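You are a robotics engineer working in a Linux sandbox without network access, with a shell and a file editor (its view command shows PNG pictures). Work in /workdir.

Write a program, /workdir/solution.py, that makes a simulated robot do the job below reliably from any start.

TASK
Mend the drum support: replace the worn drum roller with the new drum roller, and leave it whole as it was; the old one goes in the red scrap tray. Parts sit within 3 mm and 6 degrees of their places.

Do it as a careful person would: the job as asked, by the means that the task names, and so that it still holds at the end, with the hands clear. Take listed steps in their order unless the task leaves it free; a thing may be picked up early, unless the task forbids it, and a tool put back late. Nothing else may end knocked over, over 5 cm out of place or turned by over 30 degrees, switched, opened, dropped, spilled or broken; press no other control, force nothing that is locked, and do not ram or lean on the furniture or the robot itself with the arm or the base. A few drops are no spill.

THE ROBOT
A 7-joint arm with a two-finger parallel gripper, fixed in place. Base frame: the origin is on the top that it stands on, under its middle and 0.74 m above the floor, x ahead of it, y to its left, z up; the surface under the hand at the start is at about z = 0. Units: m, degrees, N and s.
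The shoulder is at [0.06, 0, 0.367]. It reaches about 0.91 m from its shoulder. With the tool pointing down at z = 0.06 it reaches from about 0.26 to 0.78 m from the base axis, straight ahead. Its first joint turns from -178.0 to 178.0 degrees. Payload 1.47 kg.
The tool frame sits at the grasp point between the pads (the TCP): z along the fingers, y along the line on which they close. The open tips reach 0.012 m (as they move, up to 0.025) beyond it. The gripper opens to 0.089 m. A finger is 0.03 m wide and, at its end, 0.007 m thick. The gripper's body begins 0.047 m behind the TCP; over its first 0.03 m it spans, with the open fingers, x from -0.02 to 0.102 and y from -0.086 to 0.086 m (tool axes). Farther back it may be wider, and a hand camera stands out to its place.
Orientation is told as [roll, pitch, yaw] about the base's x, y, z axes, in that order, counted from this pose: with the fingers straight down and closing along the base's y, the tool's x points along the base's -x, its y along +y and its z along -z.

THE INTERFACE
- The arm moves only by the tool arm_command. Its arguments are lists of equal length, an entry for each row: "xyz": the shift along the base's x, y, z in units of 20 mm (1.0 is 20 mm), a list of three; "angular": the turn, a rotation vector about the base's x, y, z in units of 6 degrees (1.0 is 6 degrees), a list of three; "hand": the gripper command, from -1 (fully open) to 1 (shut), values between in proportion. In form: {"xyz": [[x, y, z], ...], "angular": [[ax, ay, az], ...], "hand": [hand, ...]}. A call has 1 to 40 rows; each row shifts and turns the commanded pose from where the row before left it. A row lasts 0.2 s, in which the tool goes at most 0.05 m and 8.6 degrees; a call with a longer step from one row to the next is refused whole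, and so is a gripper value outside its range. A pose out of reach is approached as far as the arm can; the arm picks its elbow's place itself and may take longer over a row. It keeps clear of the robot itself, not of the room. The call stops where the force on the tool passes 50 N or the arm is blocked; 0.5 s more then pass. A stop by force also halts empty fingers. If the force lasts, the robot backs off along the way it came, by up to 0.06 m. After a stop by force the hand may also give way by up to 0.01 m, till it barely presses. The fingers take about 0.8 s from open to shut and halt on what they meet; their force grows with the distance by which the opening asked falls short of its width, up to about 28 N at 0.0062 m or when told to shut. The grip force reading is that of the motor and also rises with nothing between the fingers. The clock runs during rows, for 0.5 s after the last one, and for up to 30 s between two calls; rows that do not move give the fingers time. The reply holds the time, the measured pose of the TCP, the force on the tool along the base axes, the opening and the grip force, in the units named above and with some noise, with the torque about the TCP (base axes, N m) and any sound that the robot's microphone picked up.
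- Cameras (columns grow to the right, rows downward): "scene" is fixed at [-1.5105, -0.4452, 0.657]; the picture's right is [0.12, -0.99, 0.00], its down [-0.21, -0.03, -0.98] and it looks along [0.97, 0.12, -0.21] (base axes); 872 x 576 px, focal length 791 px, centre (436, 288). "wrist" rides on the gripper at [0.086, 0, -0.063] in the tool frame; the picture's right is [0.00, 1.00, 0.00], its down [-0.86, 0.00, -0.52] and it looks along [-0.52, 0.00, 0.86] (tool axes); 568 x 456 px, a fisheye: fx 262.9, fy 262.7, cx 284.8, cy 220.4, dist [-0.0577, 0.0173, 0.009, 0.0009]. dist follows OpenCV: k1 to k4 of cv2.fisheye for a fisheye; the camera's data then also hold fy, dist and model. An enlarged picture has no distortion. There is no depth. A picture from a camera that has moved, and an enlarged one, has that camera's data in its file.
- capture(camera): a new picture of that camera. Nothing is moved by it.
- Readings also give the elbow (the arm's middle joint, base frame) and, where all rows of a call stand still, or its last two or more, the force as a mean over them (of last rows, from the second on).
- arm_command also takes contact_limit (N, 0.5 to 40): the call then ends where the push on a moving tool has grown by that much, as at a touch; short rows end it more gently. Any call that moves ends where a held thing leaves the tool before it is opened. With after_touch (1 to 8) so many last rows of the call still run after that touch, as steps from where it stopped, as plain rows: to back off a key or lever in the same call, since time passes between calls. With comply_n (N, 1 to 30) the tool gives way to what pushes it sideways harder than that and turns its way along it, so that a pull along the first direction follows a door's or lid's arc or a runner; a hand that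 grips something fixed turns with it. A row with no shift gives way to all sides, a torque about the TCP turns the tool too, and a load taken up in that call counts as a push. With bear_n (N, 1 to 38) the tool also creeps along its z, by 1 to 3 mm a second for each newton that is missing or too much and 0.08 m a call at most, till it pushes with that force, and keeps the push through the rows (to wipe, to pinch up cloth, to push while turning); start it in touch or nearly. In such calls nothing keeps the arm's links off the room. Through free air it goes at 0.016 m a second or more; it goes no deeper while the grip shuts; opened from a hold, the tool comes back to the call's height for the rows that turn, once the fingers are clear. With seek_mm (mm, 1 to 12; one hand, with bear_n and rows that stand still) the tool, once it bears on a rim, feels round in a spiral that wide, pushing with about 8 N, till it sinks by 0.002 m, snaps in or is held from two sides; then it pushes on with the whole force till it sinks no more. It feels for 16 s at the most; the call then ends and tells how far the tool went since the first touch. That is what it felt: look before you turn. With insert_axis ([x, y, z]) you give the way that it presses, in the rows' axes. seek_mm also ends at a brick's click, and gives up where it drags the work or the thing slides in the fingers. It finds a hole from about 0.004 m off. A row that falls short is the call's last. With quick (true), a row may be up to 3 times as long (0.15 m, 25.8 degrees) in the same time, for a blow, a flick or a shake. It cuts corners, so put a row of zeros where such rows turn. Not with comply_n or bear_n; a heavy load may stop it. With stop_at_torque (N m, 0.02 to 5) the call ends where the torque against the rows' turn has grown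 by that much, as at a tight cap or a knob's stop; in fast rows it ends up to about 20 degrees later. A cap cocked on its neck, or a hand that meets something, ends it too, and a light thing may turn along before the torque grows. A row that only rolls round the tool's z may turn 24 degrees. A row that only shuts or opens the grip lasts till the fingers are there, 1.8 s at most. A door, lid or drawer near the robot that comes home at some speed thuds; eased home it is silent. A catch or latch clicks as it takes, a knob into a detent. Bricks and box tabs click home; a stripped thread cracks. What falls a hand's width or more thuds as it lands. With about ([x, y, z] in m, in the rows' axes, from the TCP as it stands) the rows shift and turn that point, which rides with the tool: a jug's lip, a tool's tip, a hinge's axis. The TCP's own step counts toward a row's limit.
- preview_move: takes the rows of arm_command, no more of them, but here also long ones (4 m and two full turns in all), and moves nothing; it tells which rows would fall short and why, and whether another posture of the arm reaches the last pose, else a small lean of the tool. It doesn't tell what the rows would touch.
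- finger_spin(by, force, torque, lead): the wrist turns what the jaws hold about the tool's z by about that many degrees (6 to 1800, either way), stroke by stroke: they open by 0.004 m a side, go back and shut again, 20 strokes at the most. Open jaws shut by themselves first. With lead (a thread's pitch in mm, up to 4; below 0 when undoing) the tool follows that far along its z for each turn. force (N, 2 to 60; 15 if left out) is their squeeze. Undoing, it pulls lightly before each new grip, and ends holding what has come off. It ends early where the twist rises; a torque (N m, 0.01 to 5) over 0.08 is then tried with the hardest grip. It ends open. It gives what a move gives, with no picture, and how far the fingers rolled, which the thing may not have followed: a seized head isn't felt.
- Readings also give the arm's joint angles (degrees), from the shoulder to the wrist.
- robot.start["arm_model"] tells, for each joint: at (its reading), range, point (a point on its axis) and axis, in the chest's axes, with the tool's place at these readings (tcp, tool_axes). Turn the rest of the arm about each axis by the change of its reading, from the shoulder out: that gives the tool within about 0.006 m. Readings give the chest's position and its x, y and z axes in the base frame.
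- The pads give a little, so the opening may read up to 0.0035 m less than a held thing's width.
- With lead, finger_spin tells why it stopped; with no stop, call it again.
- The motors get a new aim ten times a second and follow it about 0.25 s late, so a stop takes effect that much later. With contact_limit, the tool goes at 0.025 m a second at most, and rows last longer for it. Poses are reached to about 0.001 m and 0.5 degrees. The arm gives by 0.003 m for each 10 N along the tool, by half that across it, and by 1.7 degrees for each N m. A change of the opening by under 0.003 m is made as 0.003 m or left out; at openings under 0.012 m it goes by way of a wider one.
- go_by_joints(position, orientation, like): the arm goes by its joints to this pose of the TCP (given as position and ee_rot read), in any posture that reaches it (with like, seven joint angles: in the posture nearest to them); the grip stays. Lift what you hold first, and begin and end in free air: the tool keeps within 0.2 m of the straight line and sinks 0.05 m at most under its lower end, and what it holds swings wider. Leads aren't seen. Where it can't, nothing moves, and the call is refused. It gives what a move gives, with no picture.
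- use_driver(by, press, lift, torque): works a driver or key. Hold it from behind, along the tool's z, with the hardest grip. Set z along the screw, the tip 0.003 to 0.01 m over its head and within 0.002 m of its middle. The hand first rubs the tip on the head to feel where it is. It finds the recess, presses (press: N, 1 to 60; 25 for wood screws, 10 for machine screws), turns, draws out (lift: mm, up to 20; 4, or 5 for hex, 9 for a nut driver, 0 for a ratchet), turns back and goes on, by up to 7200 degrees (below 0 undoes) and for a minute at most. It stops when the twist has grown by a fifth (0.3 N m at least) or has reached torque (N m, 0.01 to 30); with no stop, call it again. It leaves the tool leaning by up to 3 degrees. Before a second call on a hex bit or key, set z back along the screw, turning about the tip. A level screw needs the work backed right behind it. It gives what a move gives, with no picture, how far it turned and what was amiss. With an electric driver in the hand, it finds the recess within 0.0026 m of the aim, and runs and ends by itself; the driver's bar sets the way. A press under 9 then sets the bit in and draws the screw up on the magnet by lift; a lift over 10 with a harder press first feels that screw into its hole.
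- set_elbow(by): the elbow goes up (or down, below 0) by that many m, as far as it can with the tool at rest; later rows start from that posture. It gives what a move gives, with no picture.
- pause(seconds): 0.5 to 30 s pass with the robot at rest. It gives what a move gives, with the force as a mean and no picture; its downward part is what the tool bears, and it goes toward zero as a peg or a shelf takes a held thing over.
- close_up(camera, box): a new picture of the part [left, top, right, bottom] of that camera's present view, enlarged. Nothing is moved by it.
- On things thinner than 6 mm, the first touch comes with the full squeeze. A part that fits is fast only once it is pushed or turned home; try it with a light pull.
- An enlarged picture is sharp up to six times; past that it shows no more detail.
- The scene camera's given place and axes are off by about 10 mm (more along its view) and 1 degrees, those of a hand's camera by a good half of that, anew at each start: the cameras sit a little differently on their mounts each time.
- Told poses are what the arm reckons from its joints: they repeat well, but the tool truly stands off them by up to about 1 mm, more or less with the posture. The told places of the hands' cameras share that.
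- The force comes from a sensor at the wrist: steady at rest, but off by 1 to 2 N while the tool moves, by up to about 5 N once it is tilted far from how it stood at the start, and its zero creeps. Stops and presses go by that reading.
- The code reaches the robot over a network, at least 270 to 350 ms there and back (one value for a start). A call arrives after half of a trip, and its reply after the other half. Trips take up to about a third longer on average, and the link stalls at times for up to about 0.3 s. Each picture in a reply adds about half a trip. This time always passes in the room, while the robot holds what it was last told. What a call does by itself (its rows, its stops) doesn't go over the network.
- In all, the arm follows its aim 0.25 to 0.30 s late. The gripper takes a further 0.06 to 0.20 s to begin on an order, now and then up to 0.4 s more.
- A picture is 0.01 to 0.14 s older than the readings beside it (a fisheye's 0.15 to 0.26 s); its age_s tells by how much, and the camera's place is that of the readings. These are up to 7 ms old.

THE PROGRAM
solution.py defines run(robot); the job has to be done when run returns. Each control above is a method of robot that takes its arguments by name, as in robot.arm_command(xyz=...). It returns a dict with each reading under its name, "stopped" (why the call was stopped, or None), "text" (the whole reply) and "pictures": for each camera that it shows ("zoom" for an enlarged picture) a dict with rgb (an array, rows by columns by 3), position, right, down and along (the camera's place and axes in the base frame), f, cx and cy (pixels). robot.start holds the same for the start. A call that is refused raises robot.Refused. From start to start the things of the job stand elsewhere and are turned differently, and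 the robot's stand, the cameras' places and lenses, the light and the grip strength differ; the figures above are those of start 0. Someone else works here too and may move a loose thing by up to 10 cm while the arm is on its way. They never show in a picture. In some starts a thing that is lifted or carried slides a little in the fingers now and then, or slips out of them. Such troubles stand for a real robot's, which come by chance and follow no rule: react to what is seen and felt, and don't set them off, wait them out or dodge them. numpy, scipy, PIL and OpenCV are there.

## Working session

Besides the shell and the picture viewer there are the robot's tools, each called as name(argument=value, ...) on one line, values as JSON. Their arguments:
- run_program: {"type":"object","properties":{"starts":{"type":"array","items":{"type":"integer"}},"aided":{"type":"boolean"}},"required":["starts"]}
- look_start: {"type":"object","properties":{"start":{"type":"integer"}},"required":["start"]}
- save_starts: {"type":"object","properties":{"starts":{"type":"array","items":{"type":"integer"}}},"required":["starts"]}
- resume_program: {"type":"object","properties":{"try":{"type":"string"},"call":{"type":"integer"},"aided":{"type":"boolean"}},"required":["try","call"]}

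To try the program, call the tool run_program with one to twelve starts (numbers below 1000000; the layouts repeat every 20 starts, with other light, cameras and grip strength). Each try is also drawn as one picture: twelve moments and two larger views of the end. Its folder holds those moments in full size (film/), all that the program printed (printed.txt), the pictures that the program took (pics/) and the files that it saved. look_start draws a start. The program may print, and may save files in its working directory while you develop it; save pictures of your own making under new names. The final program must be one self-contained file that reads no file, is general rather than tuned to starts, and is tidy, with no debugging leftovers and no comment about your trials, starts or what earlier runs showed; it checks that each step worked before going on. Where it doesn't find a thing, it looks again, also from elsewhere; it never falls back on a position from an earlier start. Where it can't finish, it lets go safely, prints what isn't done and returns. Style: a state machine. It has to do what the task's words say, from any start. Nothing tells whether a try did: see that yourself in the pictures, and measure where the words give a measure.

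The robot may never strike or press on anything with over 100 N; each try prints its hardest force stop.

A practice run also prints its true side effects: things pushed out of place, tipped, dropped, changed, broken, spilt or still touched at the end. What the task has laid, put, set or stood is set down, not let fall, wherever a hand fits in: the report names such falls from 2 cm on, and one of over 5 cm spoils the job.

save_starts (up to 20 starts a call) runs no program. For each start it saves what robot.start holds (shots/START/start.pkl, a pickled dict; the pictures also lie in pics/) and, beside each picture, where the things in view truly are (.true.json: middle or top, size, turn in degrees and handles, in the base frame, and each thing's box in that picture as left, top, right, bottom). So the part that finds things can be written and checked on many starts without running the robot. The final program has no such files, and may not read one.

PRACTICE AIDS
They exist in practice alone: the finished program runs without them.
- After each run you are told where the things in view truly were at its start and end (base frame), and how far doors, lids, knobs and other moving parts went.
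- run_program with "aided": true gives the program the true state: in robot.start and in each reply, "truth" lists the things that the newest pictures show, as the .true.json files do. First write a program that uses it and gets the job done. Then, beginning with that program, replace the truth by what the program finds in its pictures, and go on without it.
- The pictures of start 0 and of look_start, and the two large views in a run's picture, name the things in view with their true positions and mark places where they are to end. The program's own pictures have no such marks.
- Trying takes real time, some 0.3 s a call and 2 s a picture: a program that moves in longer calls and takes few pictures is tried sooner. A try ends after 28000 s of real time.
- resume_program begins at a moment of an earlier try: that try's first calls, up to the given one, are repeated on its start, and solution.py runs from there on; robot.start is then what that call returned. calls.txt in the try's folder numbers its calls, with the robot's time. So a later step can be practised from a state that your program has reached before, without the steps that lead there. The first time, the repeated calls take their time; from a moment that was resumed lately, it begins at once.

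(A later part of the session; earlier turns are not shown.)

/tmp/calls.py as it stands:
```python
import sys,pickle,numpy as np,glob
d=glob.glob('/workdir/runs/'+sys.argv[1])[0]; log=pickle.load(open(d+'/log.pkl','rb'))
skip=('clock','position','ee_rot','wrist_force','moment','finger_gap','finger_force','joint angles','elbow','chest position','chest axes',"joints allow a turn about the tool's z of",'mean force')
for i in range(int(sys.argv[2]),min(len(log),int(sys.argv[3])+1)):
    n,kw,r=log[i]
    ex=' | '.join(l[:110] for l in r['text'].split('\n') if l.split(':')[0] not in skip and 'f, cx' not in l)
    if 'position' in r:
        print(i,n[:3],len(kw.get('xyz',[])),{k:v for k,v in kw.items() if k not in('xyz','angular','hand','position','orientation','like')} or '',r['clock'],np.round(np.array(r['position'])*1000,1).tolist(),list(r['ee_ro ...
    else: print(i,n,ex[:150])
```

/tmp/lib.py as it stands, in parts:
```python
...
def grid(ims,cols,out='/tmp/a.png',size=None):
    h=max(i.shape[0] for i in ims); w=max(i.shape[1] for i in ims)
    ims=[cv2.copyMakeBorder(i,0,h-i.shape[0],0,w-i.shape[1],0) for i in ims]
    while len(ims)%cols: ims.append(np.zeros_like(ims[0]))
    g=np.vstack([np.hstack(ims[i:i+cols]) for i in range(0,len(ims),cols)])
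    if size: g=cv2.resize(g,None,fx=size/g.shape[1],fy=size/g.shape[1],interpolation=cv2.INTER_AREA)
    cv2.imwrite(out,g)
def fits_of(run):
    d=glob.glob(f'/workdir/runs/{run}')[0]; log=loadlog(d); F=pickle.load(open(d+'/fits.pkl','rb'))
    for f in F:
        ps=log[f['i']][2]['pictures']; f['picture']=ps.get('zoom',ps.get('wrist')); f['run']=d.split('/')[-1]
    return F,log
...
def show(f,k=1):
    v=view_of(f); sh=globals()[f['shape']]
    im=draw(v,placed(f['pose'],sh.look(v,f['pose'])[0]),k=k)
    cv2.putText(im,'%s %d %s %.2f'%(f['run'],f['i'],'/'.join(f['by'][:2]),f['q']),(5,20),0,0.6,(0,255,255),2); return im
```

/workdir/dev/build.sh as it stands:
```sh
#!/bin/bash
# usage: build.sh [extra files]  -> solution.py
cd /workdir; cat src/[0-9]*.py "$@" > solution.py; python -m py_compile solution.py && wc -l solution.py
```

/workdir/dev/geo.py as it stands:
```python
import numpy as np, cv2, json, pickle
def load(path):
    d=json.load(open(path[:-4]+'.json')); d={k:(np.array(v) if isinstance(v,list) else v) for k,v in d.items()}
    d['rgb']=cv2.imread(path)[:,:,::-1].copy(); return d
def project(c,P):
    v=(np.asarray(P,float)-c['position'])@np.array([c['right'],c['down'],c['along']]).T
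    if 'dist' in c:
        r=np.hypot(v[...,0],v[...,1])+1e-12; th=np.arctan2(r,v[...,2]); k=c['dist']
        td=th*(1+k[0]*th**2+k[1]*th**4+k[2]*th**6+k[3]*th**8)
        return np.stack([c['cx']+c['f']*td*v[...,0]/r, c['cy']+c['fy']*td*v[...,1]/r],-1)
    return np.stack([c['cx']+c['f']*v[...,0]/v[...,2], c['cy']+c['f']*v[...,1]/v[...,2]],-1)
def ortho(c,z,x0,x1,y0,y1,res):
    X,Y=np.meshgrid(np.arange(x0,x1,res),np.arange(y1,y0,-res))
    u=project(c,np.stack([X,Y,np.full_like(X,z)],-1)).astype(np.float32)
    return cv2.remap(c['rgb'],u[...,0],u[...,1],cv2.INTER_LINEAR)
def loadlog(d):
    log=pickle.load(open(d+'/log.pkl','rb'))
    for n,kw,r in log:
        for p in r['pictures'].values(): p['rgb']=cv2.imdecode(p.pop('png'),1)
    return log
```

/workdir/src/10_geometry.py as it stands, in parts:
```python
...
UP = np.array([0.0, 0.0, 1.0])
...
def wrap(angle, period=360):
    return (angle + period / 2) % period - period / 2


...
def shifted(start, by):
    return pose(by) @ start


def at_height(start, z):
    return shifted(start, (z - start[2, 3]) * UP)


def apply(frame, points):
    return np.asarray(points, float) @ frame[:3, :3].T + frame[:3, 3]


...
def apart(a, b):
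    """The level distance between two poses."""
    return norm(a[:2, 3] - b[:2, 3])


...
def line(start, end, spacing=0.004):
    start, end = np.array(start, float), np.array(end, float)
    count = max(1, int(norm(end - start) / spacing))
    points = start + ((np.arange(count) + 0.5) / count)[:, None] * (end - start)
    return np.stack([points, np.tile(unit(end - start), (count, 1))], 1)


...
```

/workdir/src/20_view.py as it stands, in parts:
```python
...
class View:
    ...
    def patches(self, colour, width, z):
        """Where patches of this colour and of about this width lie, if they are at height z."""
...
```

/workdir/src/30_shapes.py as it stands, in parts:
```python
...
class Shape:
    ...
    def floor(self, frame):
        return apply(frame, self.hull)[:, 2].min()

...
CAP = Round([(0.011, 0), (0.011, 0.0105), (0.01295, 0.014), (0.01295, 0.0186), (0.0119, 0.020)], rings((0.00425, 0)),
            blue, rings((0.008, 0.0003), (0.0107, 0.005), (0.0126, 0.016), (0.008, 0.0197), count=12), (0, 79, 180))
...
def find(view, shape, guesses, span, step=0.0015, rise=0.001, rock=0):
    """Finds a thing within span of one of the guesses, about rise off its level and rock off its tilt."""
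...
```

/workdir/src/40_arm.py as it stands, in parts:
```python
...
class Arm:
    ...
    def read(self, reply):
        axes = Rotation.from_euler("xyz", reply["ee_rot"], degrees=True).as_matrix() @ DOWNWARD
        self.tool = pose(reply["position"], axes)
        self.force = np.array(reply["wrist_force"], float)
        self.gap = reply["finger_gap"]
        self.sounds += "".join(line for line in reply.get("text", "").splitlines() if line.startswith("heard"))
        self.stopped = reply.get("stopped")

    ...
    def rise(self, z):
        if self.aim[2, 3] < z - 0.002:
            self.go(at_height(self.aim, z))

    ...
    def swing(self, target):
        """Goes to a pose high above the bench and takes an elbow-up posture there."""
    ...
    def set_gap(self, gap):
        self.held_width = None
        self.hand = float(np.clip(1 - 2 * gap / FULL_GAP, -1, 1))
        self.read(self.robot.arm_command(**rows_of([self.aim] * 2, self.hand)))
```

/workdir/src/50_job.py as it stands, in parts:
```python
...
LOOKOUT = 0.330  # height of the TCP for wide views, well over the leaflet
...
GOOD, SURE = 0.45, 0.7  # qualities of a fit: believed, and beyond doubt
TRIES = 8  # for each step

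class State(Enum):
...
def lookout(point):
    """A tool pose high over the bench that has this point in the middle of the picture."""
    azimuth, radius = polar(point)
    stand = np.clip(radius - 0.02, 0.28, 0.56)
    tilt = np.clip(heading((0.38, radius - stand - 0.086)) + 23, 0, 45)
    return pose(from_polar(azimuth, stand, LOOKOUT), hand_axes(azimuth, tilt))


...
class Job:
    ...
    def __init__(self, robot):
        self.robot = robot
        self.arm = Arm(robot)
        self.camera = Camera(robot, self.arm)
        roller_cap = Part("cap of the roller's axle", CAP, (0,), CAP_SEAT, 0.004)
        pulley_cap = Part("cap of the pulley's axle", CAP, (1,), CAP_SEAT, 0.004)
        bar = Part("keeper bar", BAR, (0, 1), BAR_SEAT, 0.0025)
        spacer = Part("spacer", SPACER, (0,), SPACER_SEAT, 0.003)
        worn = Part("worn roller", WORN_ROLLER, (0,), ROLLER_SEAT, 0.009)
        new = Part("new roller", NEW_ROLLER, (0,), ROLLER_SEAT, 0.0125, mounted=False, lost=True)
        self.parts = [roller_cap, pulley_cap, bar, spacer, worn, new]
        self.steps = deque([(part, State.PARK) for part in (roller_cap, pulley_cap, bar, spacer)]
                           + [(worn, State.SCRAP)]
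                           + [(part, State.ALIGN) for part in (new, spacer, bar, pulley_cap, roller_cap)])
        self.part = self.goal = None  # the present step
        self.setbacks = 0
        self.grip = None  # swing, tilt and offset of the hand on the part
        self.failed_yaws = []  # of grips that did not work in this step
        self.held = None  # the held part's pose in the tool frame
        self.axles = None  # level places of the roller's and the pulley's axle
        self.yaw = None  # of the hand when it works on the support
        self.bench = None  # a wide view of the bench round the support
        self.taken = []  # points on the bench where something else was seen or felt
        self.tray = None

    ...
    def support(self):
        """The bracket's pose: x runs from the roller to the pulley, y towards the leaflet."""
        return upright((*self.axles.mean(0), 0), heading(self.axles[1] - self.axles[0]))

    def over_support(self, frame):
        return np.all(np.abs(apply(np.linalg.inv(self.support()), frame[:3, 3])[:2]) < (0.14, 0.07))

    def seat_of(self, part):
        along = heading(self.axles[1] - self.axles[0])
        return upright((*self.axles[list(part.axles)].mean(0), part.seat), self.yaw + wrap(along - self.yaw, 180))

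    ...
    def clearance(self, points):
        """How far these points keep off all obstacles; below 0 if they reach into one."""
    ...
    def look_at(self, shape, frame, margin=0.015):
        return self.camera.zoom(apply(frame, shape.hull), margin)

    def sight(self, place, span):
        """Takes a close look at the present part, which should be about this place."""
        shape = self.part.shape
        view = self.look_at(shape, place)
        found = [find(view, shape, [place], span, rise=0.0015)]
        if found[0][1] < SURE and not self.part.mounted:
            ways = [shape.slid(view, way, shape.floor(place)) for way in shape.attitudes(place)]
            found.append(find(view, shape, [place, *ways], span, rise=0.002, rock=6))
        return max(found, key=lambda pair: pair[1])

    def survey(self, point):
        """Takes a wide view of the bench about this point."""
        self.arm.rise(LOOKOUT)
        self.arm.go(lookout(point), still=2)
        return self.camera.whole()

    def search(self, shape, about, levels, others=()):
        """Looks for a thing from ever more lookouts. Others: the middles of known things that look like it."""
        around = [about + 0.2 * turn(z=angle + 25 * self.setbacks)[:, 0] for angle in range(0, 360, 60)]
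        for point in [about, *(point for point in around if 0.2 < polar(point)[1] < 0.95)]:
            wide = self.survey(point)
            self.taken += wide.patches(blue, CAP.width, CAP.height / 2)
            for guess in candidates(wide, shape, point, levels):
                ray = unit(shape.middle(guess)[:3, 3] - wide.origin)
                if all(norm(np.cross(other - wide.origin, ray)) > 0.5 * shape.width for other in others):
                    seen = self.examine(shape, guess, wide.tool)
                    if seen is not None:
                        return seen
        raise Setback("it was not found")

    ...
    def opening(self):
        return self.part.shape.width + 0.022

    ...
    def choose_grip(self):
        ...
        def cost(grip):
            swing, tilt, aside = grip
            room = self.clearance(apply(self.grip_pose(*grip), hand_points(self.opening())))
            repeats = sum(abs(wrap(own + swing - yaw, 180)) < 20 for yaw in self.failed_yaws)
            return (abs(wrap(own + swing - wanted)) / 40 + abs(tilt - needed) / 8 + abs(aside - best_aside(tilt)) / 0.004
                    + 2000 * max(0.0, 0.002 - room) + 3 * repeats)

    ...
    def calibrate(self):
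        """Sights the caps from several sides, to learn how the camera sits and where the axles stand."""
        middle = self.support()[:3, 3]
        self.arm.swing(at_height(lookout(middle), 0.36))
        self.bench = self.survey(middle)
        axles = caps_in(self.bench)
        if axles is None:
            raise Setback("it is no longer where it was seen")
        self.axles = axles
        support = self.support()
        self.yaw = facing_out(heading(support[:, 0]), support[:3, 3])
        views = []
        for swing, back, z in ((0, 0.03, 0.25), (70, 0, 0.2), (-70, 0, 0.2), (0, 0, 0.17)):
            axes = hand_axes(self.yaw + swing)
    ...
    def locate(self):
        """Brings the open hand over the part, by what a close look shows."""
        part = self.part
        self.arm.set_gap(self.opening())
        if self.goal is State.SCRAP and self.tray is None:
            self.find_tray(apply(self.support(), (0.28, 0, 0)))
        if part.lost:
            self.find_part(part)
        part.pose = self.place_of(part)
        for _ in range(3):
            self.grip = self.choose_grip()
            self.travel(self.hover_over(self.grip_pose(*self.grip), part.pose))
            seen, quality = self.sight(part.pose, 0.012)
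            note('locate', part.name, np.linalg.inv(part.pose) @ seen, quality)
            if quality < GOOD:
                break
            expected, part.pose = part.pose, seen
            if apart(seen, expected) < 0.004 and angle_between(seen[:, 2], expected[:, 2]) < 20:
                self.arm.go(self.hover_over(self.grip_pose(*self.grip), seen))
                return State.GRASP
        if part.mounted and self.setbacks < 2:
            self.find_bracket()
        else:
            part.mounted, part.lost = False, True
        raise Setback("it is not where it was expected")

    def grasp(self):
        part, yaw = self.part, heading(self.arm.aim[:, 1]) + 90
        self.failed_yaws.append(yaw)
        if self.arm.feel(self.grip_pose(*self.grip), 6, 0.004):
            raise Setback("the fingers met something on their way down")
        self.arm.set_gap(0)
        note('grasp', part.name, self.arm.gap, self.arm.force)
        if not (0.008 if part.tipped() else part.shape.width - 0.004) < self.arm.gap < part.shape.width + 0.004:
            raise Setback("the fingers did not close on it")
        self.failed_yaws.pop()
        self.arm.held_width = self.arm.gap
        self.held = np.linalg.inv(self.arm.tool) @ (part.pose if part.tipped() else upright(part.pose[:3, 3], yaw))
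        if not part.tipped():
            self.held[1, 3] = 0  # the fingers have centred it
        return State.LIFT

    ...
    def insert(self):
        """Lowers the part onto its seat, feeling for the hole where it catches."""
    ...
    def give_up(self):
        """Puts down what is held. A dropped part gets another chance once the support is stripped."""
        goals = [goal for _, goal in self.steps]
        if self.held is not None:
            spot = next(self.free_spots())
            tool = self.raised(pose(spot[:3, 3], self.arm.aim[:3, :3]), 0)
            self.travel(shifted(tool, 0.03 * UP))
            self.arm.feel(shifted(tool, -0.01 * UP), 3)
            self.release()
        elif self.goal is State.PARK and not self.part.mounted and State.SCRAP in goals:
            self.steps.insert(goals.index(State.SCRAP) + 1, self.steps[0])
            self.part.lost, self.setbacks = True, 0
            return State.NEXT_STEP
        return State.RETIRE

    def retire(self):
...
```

```bash
cd /workdir && python - <<'E'
import re
def sub(path,old,new,n=1):
    s=open(path).read(); assert s.count(old)>=1,(old,); assert n!=1 or s.count(old)==1,(old,s.count(old)); open(path,'w').write(s.replace(old,new))
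J='src/50_job.py'; A='src/40_arm.py'
sub(A,'''        self.sounds += "".join(line for line in reply.get("text", "").splitlines() if line.startswith("heard"))
''','''        self.twisted = max(abs(reply["joint angles"][2]), abs(reply["joint angles"][4])) > 70
        self.sounds += str(reply.get("heard", ""))
''')
sub(J,'TRIES = 8 ','TRIES = 10 ')
sub(J,'''            self.taken += wide.patches(blue, CAP.width, CAP.height / 2)
''','')
sub(J,'# points on the bench where something else was seen or felt','# points on the bench where something was in the way')
sub(J,'return self.part.shape.width + 0.022','return self.part.shape.width + 0.015')
sub(J,'''            repeats = sum(abs(wrap(own + swing - yaw, 180)) < 20 for yaw in self.failed_yaws)
''','''            repeats = sum(1 / (1 + abs(wrap(own + swing - yaw, 180)) / 15) for yaw in self.failed_yaws)
''')
sub(J,'+ 3 * repeats)','+ 8 * repeats)')
sub(J,'        self.failed_yaws.pop()\n','        self.failed_yaws = []\n')
sub(J,'''        view = self.look_at(shape, place)
        found = [find(view, shape, [place], span, rise=0.0015)]''','''        view = self.look_at(shape, place, span + 0.004)
        found = [find(view, shape, [place], span, rise=0.0015)]''')
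sub(J,'''        self.arm.set_gap(self.opening())
        if self.goal is State.SCRAP''','''        self.arm.set_gap(self.opening())
        if self.arm.twisted:
            self.unwind()
        if self.goal is State.SCRAP''')
sub(J,'''            seen, quality = self.sight(part.pose, 0.012)
''','''            seen, quality = self.sight(part.pose, 0.012 if part.mounted else 0.021)
''')
sub(J,'''            if apart(seen, expected) < 0.004 and''','''            if self.goal is State.PARK and self.parked(part):
                return State.NEXT_STEP
            if apart(seen, expected) < 0.004 and''')
sub(J,'''    def seat_of(self, part):''','''    def parked(self, part):
        """Whether a part lies on the bench in front of the support."""
        x, y, _ = apply(np.linalg.inv(self.support()), apply(part.pose, part.shape.hull)).T
        return np.all((np.abs(x) < 0.3) & (y < -0.1)) and part.shape.floor(part.pose) < 0.003

    def seat_of(self, part):''')
sub(J,'''    def search(self, shape''','''    def unwind(self):
        """Takes the arm back to its elbow-up posture, high over the support."""
        self.arm.rise(LOOKOUT + 0.03)
        self.arm.swing(shifted(lookout(self.support()[:3, 3]), 0.03 * UP))

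    def search(self, shape''')
sub(J,'''        middle = self.support()[:3, 3]
        self.arm.swing(at_height(lookout(middle), 0.36))
        self.bench = self.survey(middle)
''','''        self.unwind()
        self.bench = self.survey(self.support()[:3, 3])
''')
sub(J,'''        """Puts down what is held. A dropped part gets another chance once the support is stripped."""
        goals = [goal for _, goal in self.steps]
''','''        """Puts down what is held. The job goes on past a part that has fallen off, and comes back to it later."""
        goals = [goal for _, goal in self.steps]
''')
sub(J,'''        elif self.goal is State.PARK and not self.part.mounted and State.SCRAP in goals:
            self.steps.insert(goals.index(State.SCRAP) + 1, self.steps[0])
            self.part.lost, self.setbacks = True, 0
            return State.NEXT_STEP
        return State.RETIRE
''','''        elif self.part and not self.part.mounted:
            if self.goal is State.PARK and State.SCRAP in goals:
                self.steps.insert(goals.index(State.SCRAP) + 1, self.steps[0])
            elif self.goal is State.SCRAP and len(goals) > 1 and not self.over_support(self.part.pose):
                self.steps.append(self.steps[0])
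            else:
                return State.RETIRE
            self.setbacks = 0
            return State.NEXT_STEP
        return State.RETIRE
''')
E
python - <<'E'
import pickle
log=pickle.load(open('/workdir/runs/015_start4/log.pkl','rb'))
print([(i,r['heard']) for i,(n,kw,r) in enumerate(log) if 'heard' in r][:12]); print(log[0][2].keys()); print([ (i,n) for i,(n,kw,r) in enumerate(log) if 'position' in r and 'joint angles' not in r])
E
```

```text
[(20, 'pop'), (41, 'thud'), (129, 'pop'), (394, 'snap'), (418, 'snap')]
dict_keys(['stopped', 'text', 'clock', 'position', 'ee_rot', 'wrist_force', 'moment', 'finger_gap', 'finger_force', 'joint angles', 'elbow', 'chest position', 'chest axes', 'truth', 'arm_model', 'pictures'])
[]
```

```bash
cd /workdir && python - <<'E'
def sub(path,old,new):
    s=open(path).read(); assert s.count(old)==1,(old,s.count(old)); open(path,'w').write(s.replace(old,new))
J='src/50_job.py'
sub(J,'''        """Whether a part lies on the bench in front of the support."""
        x, y, _ = apply(np.linalg.inv(self.support()), apply(part.pose, part.shape.hull)).T
        return np.all((np.abs(x) < 0.3) & (y < -0.1)) and part.shape.floor(part.pose) < 0.003
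''','''        """Whether a part lies on the bench in front of the support, with room round it."""
        points = apply(part.pose, part.shape.hull)
        x, y, z = apply(np.linalg.inv(self.support()), points).T
        return np.abs(x).max() < 0.2 and y.max() < -0.1 and z.min() < 0.003 and self.clearance(points) > 0.035
''')
E
dev/build.sh dev/hook.py
```

```text
1318 solution.py
```

run_program(starts=[32,33,34,35,36,37,38,39,40,41,42,43])

```text
start 32: the program ran to its end; ended at 545 s after 321 calls; force stops 1, the hardest at 65 N; side effects: none; picture: runs/016_start32/film.png
truly, at the start (base frame, m): support bracket middle [0.403, -0.14, 0.037], turned 155.0 degrees; new drum roller middle [0.751, -0.13, 0.016], turned -169.0 degrees; idler pulley middle [0.335, -0.108, 0.028], turned 155.0 degrees; keeper bar middle [0.403, -0.14, 0.057], turned 155.0 degrees; axle cap middle [0.471, -0.172, 0.073], turned 155.0 degrees; axle cap middle [0.335, -0.108, 0.073], turned 155.0 degrees; worn drum roller middle [0.471, -0.172, 0.028], turned 155.0 degrees; red scrap tray top [0.169, -0.172, 0.004], turned 171.0 degrees
truly, at the end (base frame, m): support bracket middle [0.39, -0.133, 0.037], turned 155.0 degrees; new drum roller middle [0.457, -0.164, 0.028], turned 177.0 degrees; idler pulley middle [0.321, -0.102, 0.028], turned 155.0 degrees; keeper bar middle [0.389, -0.133, 0.057], turned 155.0 degrees; axle cap middle [0.458, -0.164, 0.073], turned 172.0 degrees; axle cap middle [0.322, -0.102, 0.073], turned 154.0 degrees; worn drum roller middle [0.179, -0.189, 0.016], turned 122.0 degrees; red scrap tray top [0.169, -0.172, 0.004], turned 171.0 degrees; drum support leaflet middle [0.405, -0.469, 0.133], turned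 178.0 degrees; spares tray middle [0.714, -0.198, 0.007], turned -169.0 degrees; scrap tray middle [0.169, -0.172, 0.015], turned 171.0 degrees
spacer, park: it did not come to rest where it should
cap of the roller's axle, align: the axle is not where it was expected
cap of the roller's axle, insert: it does not go down to its seat
cap of the roller's axle, insert: it does not go down to its seat
cap of the roller's axle, insert: it does not go down to its seat
cap of the roller's axle, insert: it does not go down to its seat
cap of the roller's axle, insert: it does not go down to its seat
cap of the roller's axle, insert: it does not go down to its seat
cap of the roller's axle, insert: it does not go down to its seat
cap of the roller's axle, insert: it does not go down to its seat
The roller is replaced.

start 33: the program ran to its end; ended at 407 s after 282 calls; force stops 0; side effects: none; picture: runs/016_start33/film.png
truly, at the start (base frame, m): support bracket middle [0.376, 0.233, 0.037], turned 6.0 degrees; new drum roller middle [0.01, 0.235, 0.016], turned 0.0 degrees; idler pulley middle [0.45, 0.241, 0.028], turned 6.0 degrees; keeper bar middle [0.376, 0.233, 0.057], turned 6.0 degrees; axle cap middle [0.301, 0.225, 0.073], turned 6.0 degrees; axle cap middle [0.45, 0.241, 0.073], turned 6.0 degrees; worn drum roller middle [0.301, 0.225, 0.028], turned 6.0 degrees; red scrap tray top [0.651, 0.264, 0.004], turned -5.0 degrees; scrap tray middle [0.651, 0.264, 0.015], turned -5.0 degrees
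truly, at the end (base frame, m): support bracket middle [0.375, 0.232, 0.037], turned 6.0 degrees; new drum roller middle [0.3, 0.224, 0.028], turned -86.0 degrees; idler pulley middle [0.449, 0.24, 0.028], turned 6.0 degrees; keeper bar middle [0.375, 0.232, 0.057], turned 6.0 degrees; axle cap middle [0.301, 0.224, 0.073], turned 6.0 degrees; axle cap middle [0.45, 0.24, 0.073], turned 6.0 degrees; worn drum roller middle [0.652, 0.265, 0.016], turned 24.0 degrees; red scrap tray top [0.652, 0.264, 0.004], turned -5.0 degrees; spares tray middle [0.06, 0.295, 0.007], turned 0.0 degrees; drum support leaflet middle [0.29, 0.554, 0.133], turned -3.0 degrees; scrap tray middle [0.652, 0.264, 0.015], turned -5.0 degrees
The roller is replaced.

start 34: the program ran to its end; ended at 386 s after 235 calls; force stops 0; side effects: none; picture: runs/016_start34/film.png
truly, at the start (base frame, m): support bracket middle [0.45, -0.141, 0.037], turned 155.0 degrees; new drum roller middle [0.785, -0.134, 0.016], turned 178.0 degrees; idler pulley middle [0.382, -0.11, 0.028], turned 155.0 degrees; keeper bar middle [0.45, -0.141, 0.057], turned 155.0 degrees; axle spacer middle [0.518, -0.172, 0.046], turned 155.0 degrees; axle spacer middle [0.382, -0.11, 0.046], turned 155.0 degrees; axle cap middle [0.518, -0.172, 0.073], turned 155.0 degrees; axle cap middle [0.382, -0.11, 0.073], turned 155.0 degrees; worn drum roller middle [0.518, -0.172, 0.028], turned 155.0 degrees; red scrap tray top [0.199, -0.147, 0.004], turned 172.0 degrees; drum support leaflet middle [0.495, -0.451, 0.133], turned 176.0 degrees; scrap tray middle [0.199, -0.147, 0.015], turned 172.0 degrees
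truly, at the end (base frame, m): support bracket middle [0.45, -0.141, 0.037], turned 155.0 degrees; new drum roller middle [0.517, -0.172, 0.028], turned 163.0 degrees; idler pulley middle [0.381, -0.109, 0.028], turned 155.0 degrees; keeper bar middle [0.45, -0.141, 0.057], turned 155.0 degrees; axle cap middle [0.518, -0.173, 0.073], turned 155.0 degrees; axle cap middle [0.382, -0.109, 0.073], turned 155.0 degrees; worn drum roller middle [0.217, -0.164, 0.016], turned 134.0 degrees; red scrap tray top [0.199, -0.147, 0.004], turned 172.0 degrees; drum support leaflet middle [0.495, -0.451, 0.133], turned 176.0 degrees; spares tray middle [0.733, -0.192, 0.007], turned 178.0 degrees; scrap tray middle [0.199, -0.147, 0.015], turned 172.0 degrees
The roller is replaced.

start 35: the program ran to its end; ended at 391 s after 235 calls; force stops 0; side effects: none; picture: runs/016_start35/film.png
truly, at the start (base frame, m): support bracket middle [0.436, 0.268, 0.037], turned -6.0 degrees; new drum roller middle [0.117, 0.24, 0.016], turned 17.0 degrees; idler pulley middle [0.51, 0.259, 0.028], turned -6.0 degrees; keeper bar middle [0.436, 0.268, 0.057], turned -6.0 degrees; axle spacer middle [0.361, 0.276, 0.046], turned -6.0 degrees; axle spacer middle [0.51, 0.259, 0.046], turned -6.0 degrees; axle cap middle [0.361, 0.276, 0.073], turned -6.0 degrees; axle cap middle [0.51, 0.259, 0.073], turned -6.0 degrees; worn drum roller middle [0.361, 0.276, 0.028], turned -6.0 degrees; red scrap tray top [0.714, 0.251, 0.004], turned 3.0 degrees
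truly, at the end (base frame, m): support bracket middle [0.434, 0.266, 0.037], turned -7.0 degrees; new drum roller middle [0.36, 0.274, 0.028], turned -78.0 degrees; idler pulley middle [0.508, 0.257, 0.028], turned -7.0 degrees; keeper bar middle [0.435, 0.266, 0.057], turned -7.0 degrees; axle cap middle [0.36, 0.275, 0.073], turned -7.0 degrees; axle cap middle [0.509, 0.256, 0.073], turned -7.0 degrees; spares tray middle [0.147, 0.312, 0.007], turned 17.0 degrees; drum support leaflet middle [0.444, 0.581, 0.133], turned 0.0 degrees; scrap tray middle [0.714, 0.251, 0.015], turned 3.0 degrees
The roller is replaced.

start 36: the program ran to its end; ended at 415 s after 243 calls; force stops 0; side effects: none; picture: runs/016_start36/film.png
truly, at the start (base frame, m): support bracket middle [0.525, -0.196, 0.037], turned 156.0 degrees; new drum roller middle [0.84, -0.185, 0.016], turned -180.0 degrees; idler pulley middle [0.457, -0.166, 0.028], turned 156.0 degrees; keeper bar middle [0.525, -0.196, 0.057], turned 156.0 degrees; axle cap middle [0.594, -0.227, 0.073], turned 156.0 degrees; axle cap middle [0.457, -0.166, 0.073], turned 156.0 degrees; worn drum roller middle [0.594, -0.227, 0.028], turned 156.0 degrees; red scrap tray top [0.234, -0.196, 0.004], turned -143.0 degrees; scrap tray middle [0.234, -0.196, 0.015], turned -143.0 degrees; drum support leaflet middle [0.499, -0.511, 0.133], turned 176.0 degrees
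truly, at the end (base frame, m): support bracket middle [0.525, -0.196, 0.037], turned 156.0 degrees; new drum roller middle [0.593, -0.227, 0.028], turned 169.0 degrees; idler pulley middle [0.456, -0.165, 0.028], turned 156.0 degrees; keeper bar middle [0.525, -0.197, 0.057], turned 156.0 degrees; axle cap middle [0.593, -0.227, 0.073], turned 156.0 degrees; axle cap middle [0.456, -0.165, 0.073], turned 156.0 degrees; worn drum roller middle [0.232, -0.196, 0.016], turned 132.0 degrees; red scrap tray top [0.234, -0.195, 0.004], turned -143.0 degrees; spares tray middle [0.79, -0.245, 0.007], turned 180.0 degrees; drum support leaflet middle [0.499, -0.511, 0.133], turned 176.0 degrees; scrap tray middle [0.234, -0.195, 0.015], turned -143.0 degrees
keeper bar, locate: it is not where it was expected
The roller is replaced.

start 37: the program ran to its end; ended at 459 s after 264 calls; force stops 0; side effects: none; picture: runs/016_start37/film.png
truly, at the start (base frame, m): support bracket middle [0.489, -0.096, 0.037], turned -176.0 degrees; new drum roller middle [0.84, -0.085, 0.016], turned -180.0 degrees; idler pulley middle [0.414, -0.102, 0.028], turned -176.0 degrees; keeper bar middle [0.489, -0.096, 0.057], turned -176.0 degrees; axle cap middle [0.564, -0.091, 0.073], turned -176.0 degrees; axle cap middle [0.414, -0.102, 0.073], turned -176.0 degrees; worn drum roller middle [0.564, -0.091, 0.028], turned -176.0 degrees; red scrap tray top [0.245, -0.119, 0.004], turned 178.0 degrees; drum support leaflet middle [0.556, -0.404, 0.133], turned -173.0 degrees; scrap tray middle [0.245, -0.119, 0.015], turned 178.0 degrees
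truly, at the end (base frame, m): support bracket middle [0.488, -0.095, 0.037], turned -176.0 degrees; new drum roller middle [0.564, -0.089, 0.028], turned -120.0 degrees; idler pulley middle [0.413, -0.101, 0.028], turned -176.0 degrees; keeper bar middle [0.489, -0.095, 0.057], turned -176.0 degrees; axle cap middle [0.563, -0.09, 0.073], turned -176.0 degrees; axle cap middle [0.413, -0.101, 0.073], turned -175.0 degrees; worn drum roller middle [0.261, -0.131, 0.016], turned 148.0 degrees; red scrap tray top [0.245, -0.119, 0.004], turned 178.0 degrees; spares tray middle [0.79, -0.145, 0.007], turned 180.0 degrees; drum support leaflet middle [0.556, -0.404, 0.133], turned -173.0 degrees; scrap tray middle [0.245, -0.119, 0.015], turned 178.0 degrees
new roller, align: it slipped out of the fingers
keeper bar, locate: it is not where it was expected
The roller is replaced.

start 38: the program ran to its end; ended at 427 s after 245 calls; force stops 0; side effects: none; picture: runs/016_start38/film.png
truly, at the start (base frame, m): support bracket middle [0.462, -0.275, 0.037], turned 176.0 degrees; new drum roller middle [0.785, -0.233, 0.016], turned -179.0 degrees; idler pulley middle [0.387, -0.27, 0.028], turned 176.0 degrees; keeper bar middle [0.462, -0.275, 0.057], turned 176.0 degrees; axle cap middle [0.537, -0.28, 0.073], turned 176.0 degrees; axle cap middle [0.387, -0.27, 0.073], turned 176.0 degrees; worn drum roller middle [0.537, -0.28, 0.028], turned 176.0 degrees; red scrap tray top [0.148, -0.266, 0.004], turned 167.0 degrees; drum support leaflet middle [0.484, -0.556, 0.133], turned -175.0 degrees; scrap tray middle [0.148, -0.266, 0.015], turned 167.0 degrees; spares tray middle [0.736, -0.294, 0.007], turned -179.0 degrees
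truly, at the end (base frame, m): support bracket middle [0.462, -0.273, 0.037], turned 177.0 degrees; new drum roller middle [0.537, -0.277, 0.028], turned -164.0 degrees; idler pulley middle [0.387, -0.269, 0.028], turned 177.0 degrees; keeper bar middle [0.462, -0.272, 0.057], turned 177.0 degrees; axle cap middle [0.536, -0.277, 0.073], turned 177.0 degrees; axle cap middle [0.387, -0.269, 0.073], turned -174.0 degrees; worn drum roller middle [0.151, -0.262, 0.016], turned 111.0 degrees; red scrap tray top [0.148, -0.266, 0.004], turned 167.0 degrees; spares tray middle [0.736, -0.295, 0.007], turned -179.0 degrees; drum support leaflet middle [0.484, -0.556, 0.133], turned -175.0 degrees
cap of the pulley's axle, locate: it is not where it was expected
The roller is replaced.

start 39: the program ran to its end; ended at 382 s after 272 calls; force stops 0; side effects: none; picture: runs/016_start39/film.png
truly, at the start (base frame, m): support bracket middle [0.487, 0.229, 0.037], turned 17.0 degrees; new drum roller middle [0.12, 0.234, 0.016], turned 2.0 degrees; idler pulley middle [0.559, 0.251, 0.028], turned 17.0 degrees; keeper bar middle [0.487, 0.229, 0.057], turned 17.0 degrees; axle cap middle [0.415, 0.207, 0.073], turned 17.0 degrees; axle cap middle [0.559, 0.251, 0.073], turned 17.0 degrees; worn drum roller middle [0.415, 0.207, 0.028], turned 17.0 degrees; red scrap tray top [0.71, 0.265, 0.004], turned 0.0 degrees; spares tray middle [0.168, 0.296, 0.007], turned 2.0 degrees
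truly, at the end (base frame, m): support bracket middle [0.487, 0.227, 0.037], turned 17.0 degrees; new drum roller middle [0.415, 0.205, 0.028], turned -56.0 degrees; idler pulley middle [0.558, 0.248, 0.028], turned 17.0 degrees; keeper bar middle [0.486, 0.227, 0.057], turned 17.0 degrees; axle cap middle [0.415, 0.205, 0.073], turned 18.0 degrees; axle cap middle [0.558, 0.249, 0.073], turned 19.0 degrees; worn drum roller middle [0.695, 0.255, 0.016], turned 22.0 degrees; red scrap tray top [0.71, 0.265, 0.004], turned 0.0 degrees; spares tray middle [0.168, 0.296, 0.007], turned 2.0 degrees; drum support leaflet middle [0.433, 0.554, 0.133], turned 5.0 degrees; scrap tray middle [0.71, 0.265, 0.015], turned 0.0 degrees
The roller is replaced.

start 40: the program ran to its end; ended at 372 s after 232 calls; force stops 0; side effects: none; picture: runs/016_start40/film.png
truly, at the start (base frame, m): support bracket middle [0.355, 0.234, 0.037], turned 15.0 degrees; new drum roller middle [0.01, 0.243, 0.016], turned -6.0 degrees; idler pulley middle [0.427, 0.254, 0.028], turned 15.0 degrees; keeper bar middle [0.355, 0.234, 0.057], turned 15.0 degrees; axle cap middle [0.282, 0.215, 0.073], turned 15.0 degrees; axle cap middle [0.427, 0.254, 0.073], turned 15.0 degrees; worn drum roller middle [0.282, 0.215, 0.028], turned 15.0 degrees; red scrap tray top [0.639, 0.261, 0.004], turned -2.0 degrees; scrap tray middle [0.639, 0.261, 0.015], turned -2.0 degrees
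truly, at the end (base frame, m): support bracket middle [0.354, 0.234, 0.037], turned 15.0 degrees; new drum roller middle [0.282, 0.215, 0.028], turned -81.0 degrees; idler pulley middle [0.427, 0.254, 0.028], turned 15.0 degrees; keeper bar middle [0.355, 0.235, 0.057], turned 15.0 degrees; axle cap middle [0.282, 0.215, 0.073], turned 16.0 degrees; axle cap middle [0.427, 0.254, 0.073], turned 15.0 degrees; worn drum roller middle [0.637, 0.264, 0.016], turned 25.0 degrees; red scrap tray top [0.639, 0.261, 0.004], turned -2.0 degrees; spares tray middle [0.066, 0.297, 0.007], turned -6.0 degrees; drum support leaflet middle [0.344, 0.57, 0.133], turned 0.0 degrees; scrap tray middle [0.639, 0.261, 0.015], turned -2.0 degrees
The roller is replaced.

start 41: the program ran to its end; ended at 286 s after 171 calls; force stops 0; side effects: none; picture: runs/016_start41/film.png
truly, at the start (base frame, m): support bracket middle [0.22, -0.383, 0.037], turned 128.0 degrees; new drum roller middle [0.492, -0.616, 0.016], turned 135.0 degrees; idler pulley middle [0.174, -0.324, 0.028], turned 128.0 degrees; keeper bar middle [0.22, -0.383, 0.057], turned 128.0 degrees; axle cap middle [0.266, -0.443, 0.073], turned 128.0 degrees; axle cap middle [0.174, -0.324, 0.073], turned 128.0 degrees; worn drum roller middle [0.266, -0.443, 0.028], turned 128.0 degrees; red scrap tray top [0.065, -0.205, 0.004], turned 131.0 degrees; scrap tray middle [0.065, -0.205, 0.015], turned 131.0 degrees; drum support leaflet middle [0.032, -0.617, 0.133], turned 139.0 degrees
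truly, at the end (base frame, m): support bracket middle [0.221, -0.382, 0.037], turned 129.0 degrees; new drum roller middle [0.474, -0.385, 0.012], turned 139.0 degrees; idler pulley middle [0.174, -0.323, 0.028], turned 129.0 degrees; keeper bar middle [0.375, -0.264, 0.005], turned 128.0 degrees; axle spacer middle [0.398, -0.417, 0.006], turned 129.0 degrees; axle spacer middle [0.174, -0.323, 0.046], turned 129.0 degrees; axle cap middle [0.361, -0.37, 0.01], turned 128.0 degrees; axle cap middle [0.269, -0.251, 0.01], turned 129.0 degrees; worn drum roller middle [0.067, -0.224, 0.016], turned 93.0 degrees; spares tray middle [0.414, -0.623, 0.007], turned 135.0 degrees
truly, parts that move: brown mailing carton back top flap turns from 90 (shut) to 0 (open) degrees: 0 at the start, 0 to 0 on the way, 0 at the end; brown mailing carton back wall turns from 90 (shut) to 0 (open) degrees: 178 at the start, 178 to 178 on the way, 178 at the end; brown mailing carton right bottom flap turns from 90 (shut) to 0 (open) degrees: -0 at the start, -0 to -0 on the way, -0 at the end; brown mailing carton back bottom flap turns from 90 (shut) to 0 (open) degrees: 0 at the start, 0 to 0 on the way, 0 at the end; brown mailing carton front bottom flap turns from 90 (shut) to 0 (open) degrees: 0 at the start, 0 to 0 on the way, 0 at the end; brown mailing carton left wall turns from 90 (shut) to 0 (open) degrees: 2 at the start, 2 to 2 on the way, 2 at the end; brown mailing carton left top flap turns from 90 (shut) to 0 (open) degrees: 0 at the start, 0 to 0 on the way, 0 at the end
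new roller, align: it cannot be made out between the fingers
new roller, align: it cannot be made out between the fingers
new roller, align: it cannot be made out between the fingers
new roller, align: it cannot be made out between the fingers
new roller, align: it cannot be made out between the fingers
new roller, align: it cannot be made out between the fingers
new roller, align: it cannot be made out between the fingers
new roller, align: it cannot be made out between the fingers
new roller, align: it cannot be made out between the fingers
new roller, align: it cannot be made out between the fingers
Not done: fit the new roller
Not done: fit the spacer
Not done: fit the keeper bar
Not done: fit the cap of the pulley's axle
Not done: fit the cap of the roller's axle

start 42: the program ran to its end; ended at 381 s after 230 calls; force stops 0; side effects: none; picture: runs/016_start42/film.png
truly, at the start (base frame, m): support bracket middle [0.466, -0.167, 0.037], turned 176.0 degrees; new drum roller middle [0.837, -0.181, 0.016], turned -175.0 degrees; idler pulley middle [0.391, -0.162, 0.028], turned 176.0 degrees; keeper bar middle [0.466, -0.167, 0.057], turned 176.0 degrees; axle spacer middle [0.541, -0.172, 0.046], turned 176.0 degrees; axle spacer middle [0.391, -0.162, 0.046], turned 176.0 degrees; axle cap middle [0.541, -0.172, 0.073], turned 176.0 degrees; axle cap middle [0.391, -0.162, 0.073], turned 176.0 degrees; worn drum roller middle [0.541, -0.172, 0.028], turned 176.0 degrees; red scrap tray top [0.194, -0.212, 0.004], turned 172.0 degrees
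truly, at the end (base frame, m): support bracket middle [0.466, -0.167, 0.037], turned 176.0 degrees; new drum roller middle [0.541, -0.172, 0.028], turned -166.0 degrees; idler pulley middle [0.391, -0.162, 0.028], turned 176.0 degrees; keeper bar middle [0.466, -0.166, 0.057], turned 176.0 degrees; axle cap middle [0.541, -0.171, 0.073], turned 176.0 degrees; axle cap middle [0.391, -0.162, 0.073], turned -174.0 degrees; worn drum roller middle [0.196, -0.211, 0.016], turned 123.0 degrees; red scrap tray top [0.193, -0.212, 0.004], turned 172.0 degrees; spares tray middle [0.792, -0.245, 0.007], turned -175.0 degrees; drum support leaflet middle [0.52, -0.513, 0.133], turned -176.0 degrees; scrap tray middle [0.193, -0.212, 0.015], turned 172.0 degrees
The roller is replaced.

start 43: the program ran to its end; ended at 388 s after 233 calls; force stops 0; side effects: none; picture: runs/016_start43/film.png
truly, at the start (base frame, m): support bracket middle [0.447, 0.16, 0.037], turned -153.0 degrees; new drum roller middle [0.684, 0.421, 0.016], turned -134.0 degrees; idler pulley middle [0.38, 0.126, 0.028], turned -153.0 degrees; keeper bar middle [0.447, 0.16, 0.057], turned -153.0 degrees; axle cap middle [0.513, 0.194, 0.073], turned -153.0 degrees; axle cap middle [0.38, 0.126, 0.073], turned -153.0 degrees; worn drum roller middle [0.513, 0.194, 0.028], turned -153.0 degrees; red scrap tray top [0.283, -0.009, 0.004], turned -141.0 degrees
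truly, at the end (base frame, m): support bracket middle [0.446, 0.16, 0.037], turned -153.0 degrees; new drum roller middle [0.513, 0.195, 0.028], turned -140.0 degrees; idler pulley middle [0.38, 0.126, 0.028], turned -153.0 degrees; keeper bar middle [0.447, 0.16, 0.057], turned -153.0 degrees; axle cap middle [0.513, 0.195, 0.073], turned -152.0 degrees; axle cap middle [0.38, 0.126, 0.073], turned -152.0 degrees; worn drum roller middle [0.298, -0.01, 0.016], turned 172.0 degrees; red scrap tray top [0.282, -0.009, 0.004], turned -141.0 degrees; drum support leaflet middle [0.701, -0.006, 0.133], turned -133.0 degrees; spares tray middle [0.692, 0.343, 0.007], turned -134.0 degrees; scrap tray middle [0.282, -0.009, 0.015], turned -141.0 degrees
The roller is replaced.
```

```bash
cd /workdir && f(){ cut -c1-170 runs/$1/notes.txt | sed 's/np.float64//g' | sed "s/cap of the roller's axle/capR/;s/cap of the pulley's axle/capP/"; }; f 016_start41 | sed -n '/new roller/,$p' | head -14; echo; f 016_start32 | sed -n '/grip spacer/,/grip worn/p' | head -14; f 016_start32 | sed -n '/press capP/,$p' | head -70
```

```text
118 grip new roller ((-56.81324616645981), (18.74303605377618), (0.011)) 0
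122 locate new roller [0.5, 0.0, 0.8] [0.0, 0.0, -0.0] 0.9724
125 grasp new roller 0.0569 [0.2, 0.3, 2.3]
126 tug new roller [0.3, -0.2, -0.5] 2
129 pin new roller [2.0, 2.9, 0.2] [0.0, 0.0, 0.0] 0.9656
131 gauge new roller [0.2, 0.7, 0.0] [-0.0, 0.1, -0.0] 0.1469 0.1469 0.1469
131 !! new roller, align: it cannot be made out between the fingers
133 pin new roller [0.3, -0.2, 0.2] [0.0, 0.0, 0.0] 0.9031
135 gauge new roller [-0.1, 0.5, -0.1] [-0.0, 0.2, 0.0] 0.295 0.295 0.2939
135 !! new roller, align: it cannot be made out between the fingers
137 pin new roller [-0.3, 0.0, 0.2] [0.0, 0.0, 0.0] 0.9396
139 gauge new roller [-0.0, 0.3, -0.1] [-0.1, 0.1, 0.0] 0.1466 0.1466 0.1466
139 !! new roller, align: it cannot be made out between the fingers
141 pin new roller [0.1, -0.0, 0.2] [0.0, 0.0, 0.0] 0.9364

68 grip spacer ((-0.1735918305805697), (0.0), (0.0)) 0
71 locate spacer [-0.3, 0.3, 0.7] [0.0, 0.0, 0.0] 0.8437
74 grasp spacer 0.024 [0.0, -0.6, 0.5]
75 tug spacer [0.1, -0.3, 0.2] 2
79 gauge spacer [0.7, -0.2, 0.8] [-0.2, -0.1, 0.0] 0.7965 0.7965 0.7982
80 down spacer 0.01103 True
80 !! spacer, park: it did not come to rest where it should
84 gauge spacer [0.4, 0.2, -0.2] [0.2, -0.1, -0.0] 0.7641 0.7641 0.7834
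86 down spacer 0.000789 True
89 check spacer [-1.0, 0.2, 0.5] [-0.0, 0.0, -0.0] 0.9672
94 first 0.14 [0.1694, -0.1701, 0.0148] 0.5053 0.7158
96 second 0.14 [0.1672, -0.1705, 0.0118] 1.113 0.7885 -0.005055
97 grip worn roller ((-0.1735918305805697), (0.0), (0.0)) 0
147 grip spacer ((0.040378931211151325), (0.0), (0.0)) 0
```

```bash
cd /workdir && f(){ cut -c1-190 runs/$1/notes.txt | sed 's/np.float64//g' | sed "s/cap of the roller's axle/capR/;s/cap of the pulley's axle/capP/"; }; f 016_start32 | awk '$1>=195' | head -60;  python /tmp/calls.py 016_start32 76 81 j | cut -c1-330; python - <<'E'
exec(open('/tmp/lib.py').read())
F,log=fits_of('016_start41')
ims=[show(f) for f in F if f['i'] in (121,130,134)][::1]
print([(f['i'],f['q']) for f in F if f['i'] in (121,130,134)])
grid([ims[0],ims[1],ims[3]],3,size=1400)
E
```

```text
195 locate capP [0.1, 0.1, 0.2] [0.0, 0.0, -0.0] 0.931
198 grasp capP 0.0256 [0.1, -0.4, 0.4]
199 tug capP [0.2, -0.2, 0.1] 0
202 pin capP [0.2, -0.2, 0.4] [0.0, 0.0, 0.0] 0.9579
204 gauge capP [-0.3, 0.3, -0.6] [0.1, -0.8, 0.0] 0.8615 0.8615 0.8813
206 insert capP 0.077 False 0.01432 [0.0002, -0.0006] [0.2, -0.2, 0.1]
207 insert capP 0.0585 True 0.009921 [0.0008, 0.0001] [0.3, -0.3, 0.1]
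208 seek capP -0.004773 [-0.0115, 0.0047] [-1.6, 0.9, 3.8] stopped in row 2: the force on the tool passed its limit at 65 N (the readings are from after the stop); the co
215 grip capR ((0.1409796584341656), (0.0), (0.0)) 0
218 locate capR [-0.1, 0.1, 0.0] [0.0, -0.0, -0.0] 0.9355
221 grasp capR 0.0256 [0.2, -0.2, 0.3]
222 tug capR [0.3, -0.3, 0.0] 0
225 pin capR [6.3, 8.2, -0.0] [0.0, 0.0, 0.0] 0.2543
229 bracket 0 [391.0, -134.5, -0.2] [0.0, 0.0, 155.3] 0.5488
229 !! capR, align: the axle is not where it was expected
233 pin capR [-1.2, 1.5, 0.3] [0.0, 0.0, 0.0] 0.9376
235 gauge capR [-1.1, 1.6, 1.5] [2.1, 10.0, 0.0] 0.7813 0.7813 0.7364
237 insert capR 0.077 False 0.01496 [0.0004, 0.0001] [0.3, -0.6, 0.2]
238 insert capR 0.0585 True 0.01196 [0.0001, -0.0002] [0.0, -0.5, 0.3]
239 seek capR 0.005364 [-0.0009, -0.0003] [0.4, -0.7, 1.4] stopped in row 2: it sank and bears again, or is held from two sides; the commanded pose is now the measured on
239 !! capR, insert: it does not go down to its seat
242 pin capR [0.0, -0.3, 0.5] [0.0, 0.0, 0.0] 0.8835
244 gauge capR [0.1, -0.0, 0.3] [0.5, 0.5, -0.0] 0.6808 0.6808 0.6155
246 insert capR 0.077 False 0.01478 [0.0001, 0.0008] [0.2, -0.3, 0.2]
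247 insert capR 0.0585 True 0.01198 [-0.0003, 0.0004] [0.1, -0.5, 0.3]
248 seek capR 0.005873 [-0.0007, 0.0004] [0.7, -0.7, 1.8] stopped in row 2: it sank and bears again, or is held from two sides; the commanded pose is now the measured one
248 !! capR, insert: it does not go down to its seat
251 pin capR [-0.0, 0.1, 0.5] [0.0, 0.0, 0.0] 0.8122
254 gauge capR [-0.2, -0.1, 0.8] [0.0, 2.6, 0.0] 0.7788 0.7788 0.5099
256 insert capR 0.077 False 0.01445 [0.0003, -0.0005] [0.4, -0.3, 0.2]
257 insert capR 0.0585 True 0.01305 [0.0001, -0.0003] [0.0, -0.2, 0.6]
258 seek capR 0.007061 [-0.001, 0.0002] [0.1, 0.0, 1.5] stopped in row 2: it sank and bears again, or is held from two sides; the commanded pose is now the measured one
258 !! capR, insert: it does not go down to its seat
262 pin capR [0.0, -0.0, 0.4] [0.0, 0.0, 0.0] 0.8708
266 gauge capR [-0.0, 0.4, -0.9] [0.2, -2.7, -0.0] 0.7543 0.7543 0.5813
268 insert capR 0.077 False 0.01456 [-0.0003, 0.0] [0.1, -0.3, 0.3]
269 insert capR 0.0585 True 0.008756 [0.0001, 0.0002] [0.4, -0.6, 0.3]
270 seek capR 0.008875 [-0.001, 0.0009] [-0.6, -0.6, 1.6] stopped in row 2: it sank and bears again, or is held from two sides; the commanded pose is now the measured one
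270 !! capR, insert: it does not go down to its seat
273 pin capR [0.0, 0.1, 0.5] [0.0, 0.0, 0.0] 0.8658
275 gauge capR [-1.0, -0.1, -1.4] [-0.7, 1.1, 0.0] 0.5893 0.5893 0.56
277 insert capR 0.077 False 0.01492 [0.0008, 0.0002] [-0.1, -0.5, 0.2]
278 insert capR 0.0585 True 0.01383 [0.0002, 0.0005] [0.2, -0.5, 0.5]
279 seek capR 0.007492 [-0.002, 0.0006] [0.5, 0.3, 1.5] stopped in row 2: it sank and bears again, or is held from two sides; the commanded pose is now the measured one
279 !! capR, insert: it does not go down to its seat
282 pin capR [-0.1, -0.1, 0.5] [0.0, 0.0, 0.0] 0.9156
284 gauge capR [-1.6, -0.2, -2.2] [0.0, 4.6, 0.0] 0.593 0.5337 0.593
286 insert capR 0.077 False 0.01473 [0.0002, 0.0002] [0.4, -0.6, 0.2]
287 insert capR 0.0585 True 0.01343 [0.0001, 0.0003] [0.3, -0.6, 0.5]
288 seek capR 0.007346 [-0.0024, 0.0006] [0.2, -0.8, 1.2] stopped in row 2: it sank and bears again, or is held from two sides; the commanded pose is now the measured one
288 !! capR, insert: it does not go down to its seat
291 pin capR [0.1, -0.1, 0.3] [0.0, 0.0, 0.0] 0.8339
293 gauge capR [0.7, -0.0, 0.9] [0.2, -3.3, -0.0] 0.5614 0.5614 0.5912
295 insert capR 0.077 False 0.01457 [-0.0003, 0.0005] [0.3, -0.3, 0.5]
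296 insert capR 0.0585 True 0.01347 [-0.0008, 0.0004] [0.2, -0.2, 0.6]
297 seek capR 0.007974 [-0.0016, 0.0002] [0.0, -0.9, 1.2] stopped in row 2: it sank and bears again, or is held from two sides; the commanded pose is now the measured one
297 !! capR, insert: it does not go down to its seat
300 pin capR [-0.1, 0.2, 0.5] [0.0, 0.0, 0.0] 0.8998
302 gauge capR [-1.8, -0.5, -1.4] [-0.1, 4.0, 0.0] 0.567 0.567 0.5003
304 insert capR 0.077 False 0.01407 [0.0002, 0.0006] [0.2, -0.7, 0.2]
76 arm 5  116.8 [578.4, -89.8, 118.4] [0.2, 0.0, 154.5] F [0.0, -0.3, 0.2] gap 0.024 28.0 [-34, 32, 25, 115, -22, 38, 30] 
77 arm 4  118.5 [576.9, -88.0, 59.4] [-0.2, 0.0, 155.0] F [0.3, -0.1, 0.0] gap 0.0227 27.8 [-31, 39, 21, 114, -25, 31, 33] 
78 close_up 
79 arm 5 {'contact_limit': 4} 121.2 [576.3, -89.0, 39.2] [-0.2, 0.0, 154.5] F [0.2, -0.7, 0.6] gap 0.0227 28.1 [-30, 42, 19, 113, -26, 29, 34] stopped in row 5: the force on the tool changed by as much as was asked; the commanded pose now lies on the ro
80 arm 3  122.8 [576.5, -88.4, 117.7] [-0.2, -0.1, 154.4] F [0.0, -0.2, 0.4] gap 0.0227 28.3 [-33, 31, 24, 115, -20, 37, 30] 
81 arm 4  124.5 [468.0, -36.7, 118.7] [-0.2, 0.0, 154.4] F [0.1, -0.3, 0.2] gap 0.0227 27.9 [-35, 15, 28, 141, -15, 26, 31] 
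[(121, np.float64(0.9724270689721201)), (130, np.float64(0.1469202677408854)), (130, np.float64(0.14688690185546874)), (134, np.float64(0.2950096638997396)), (134, np.float64(0.29392523871527776))]
```

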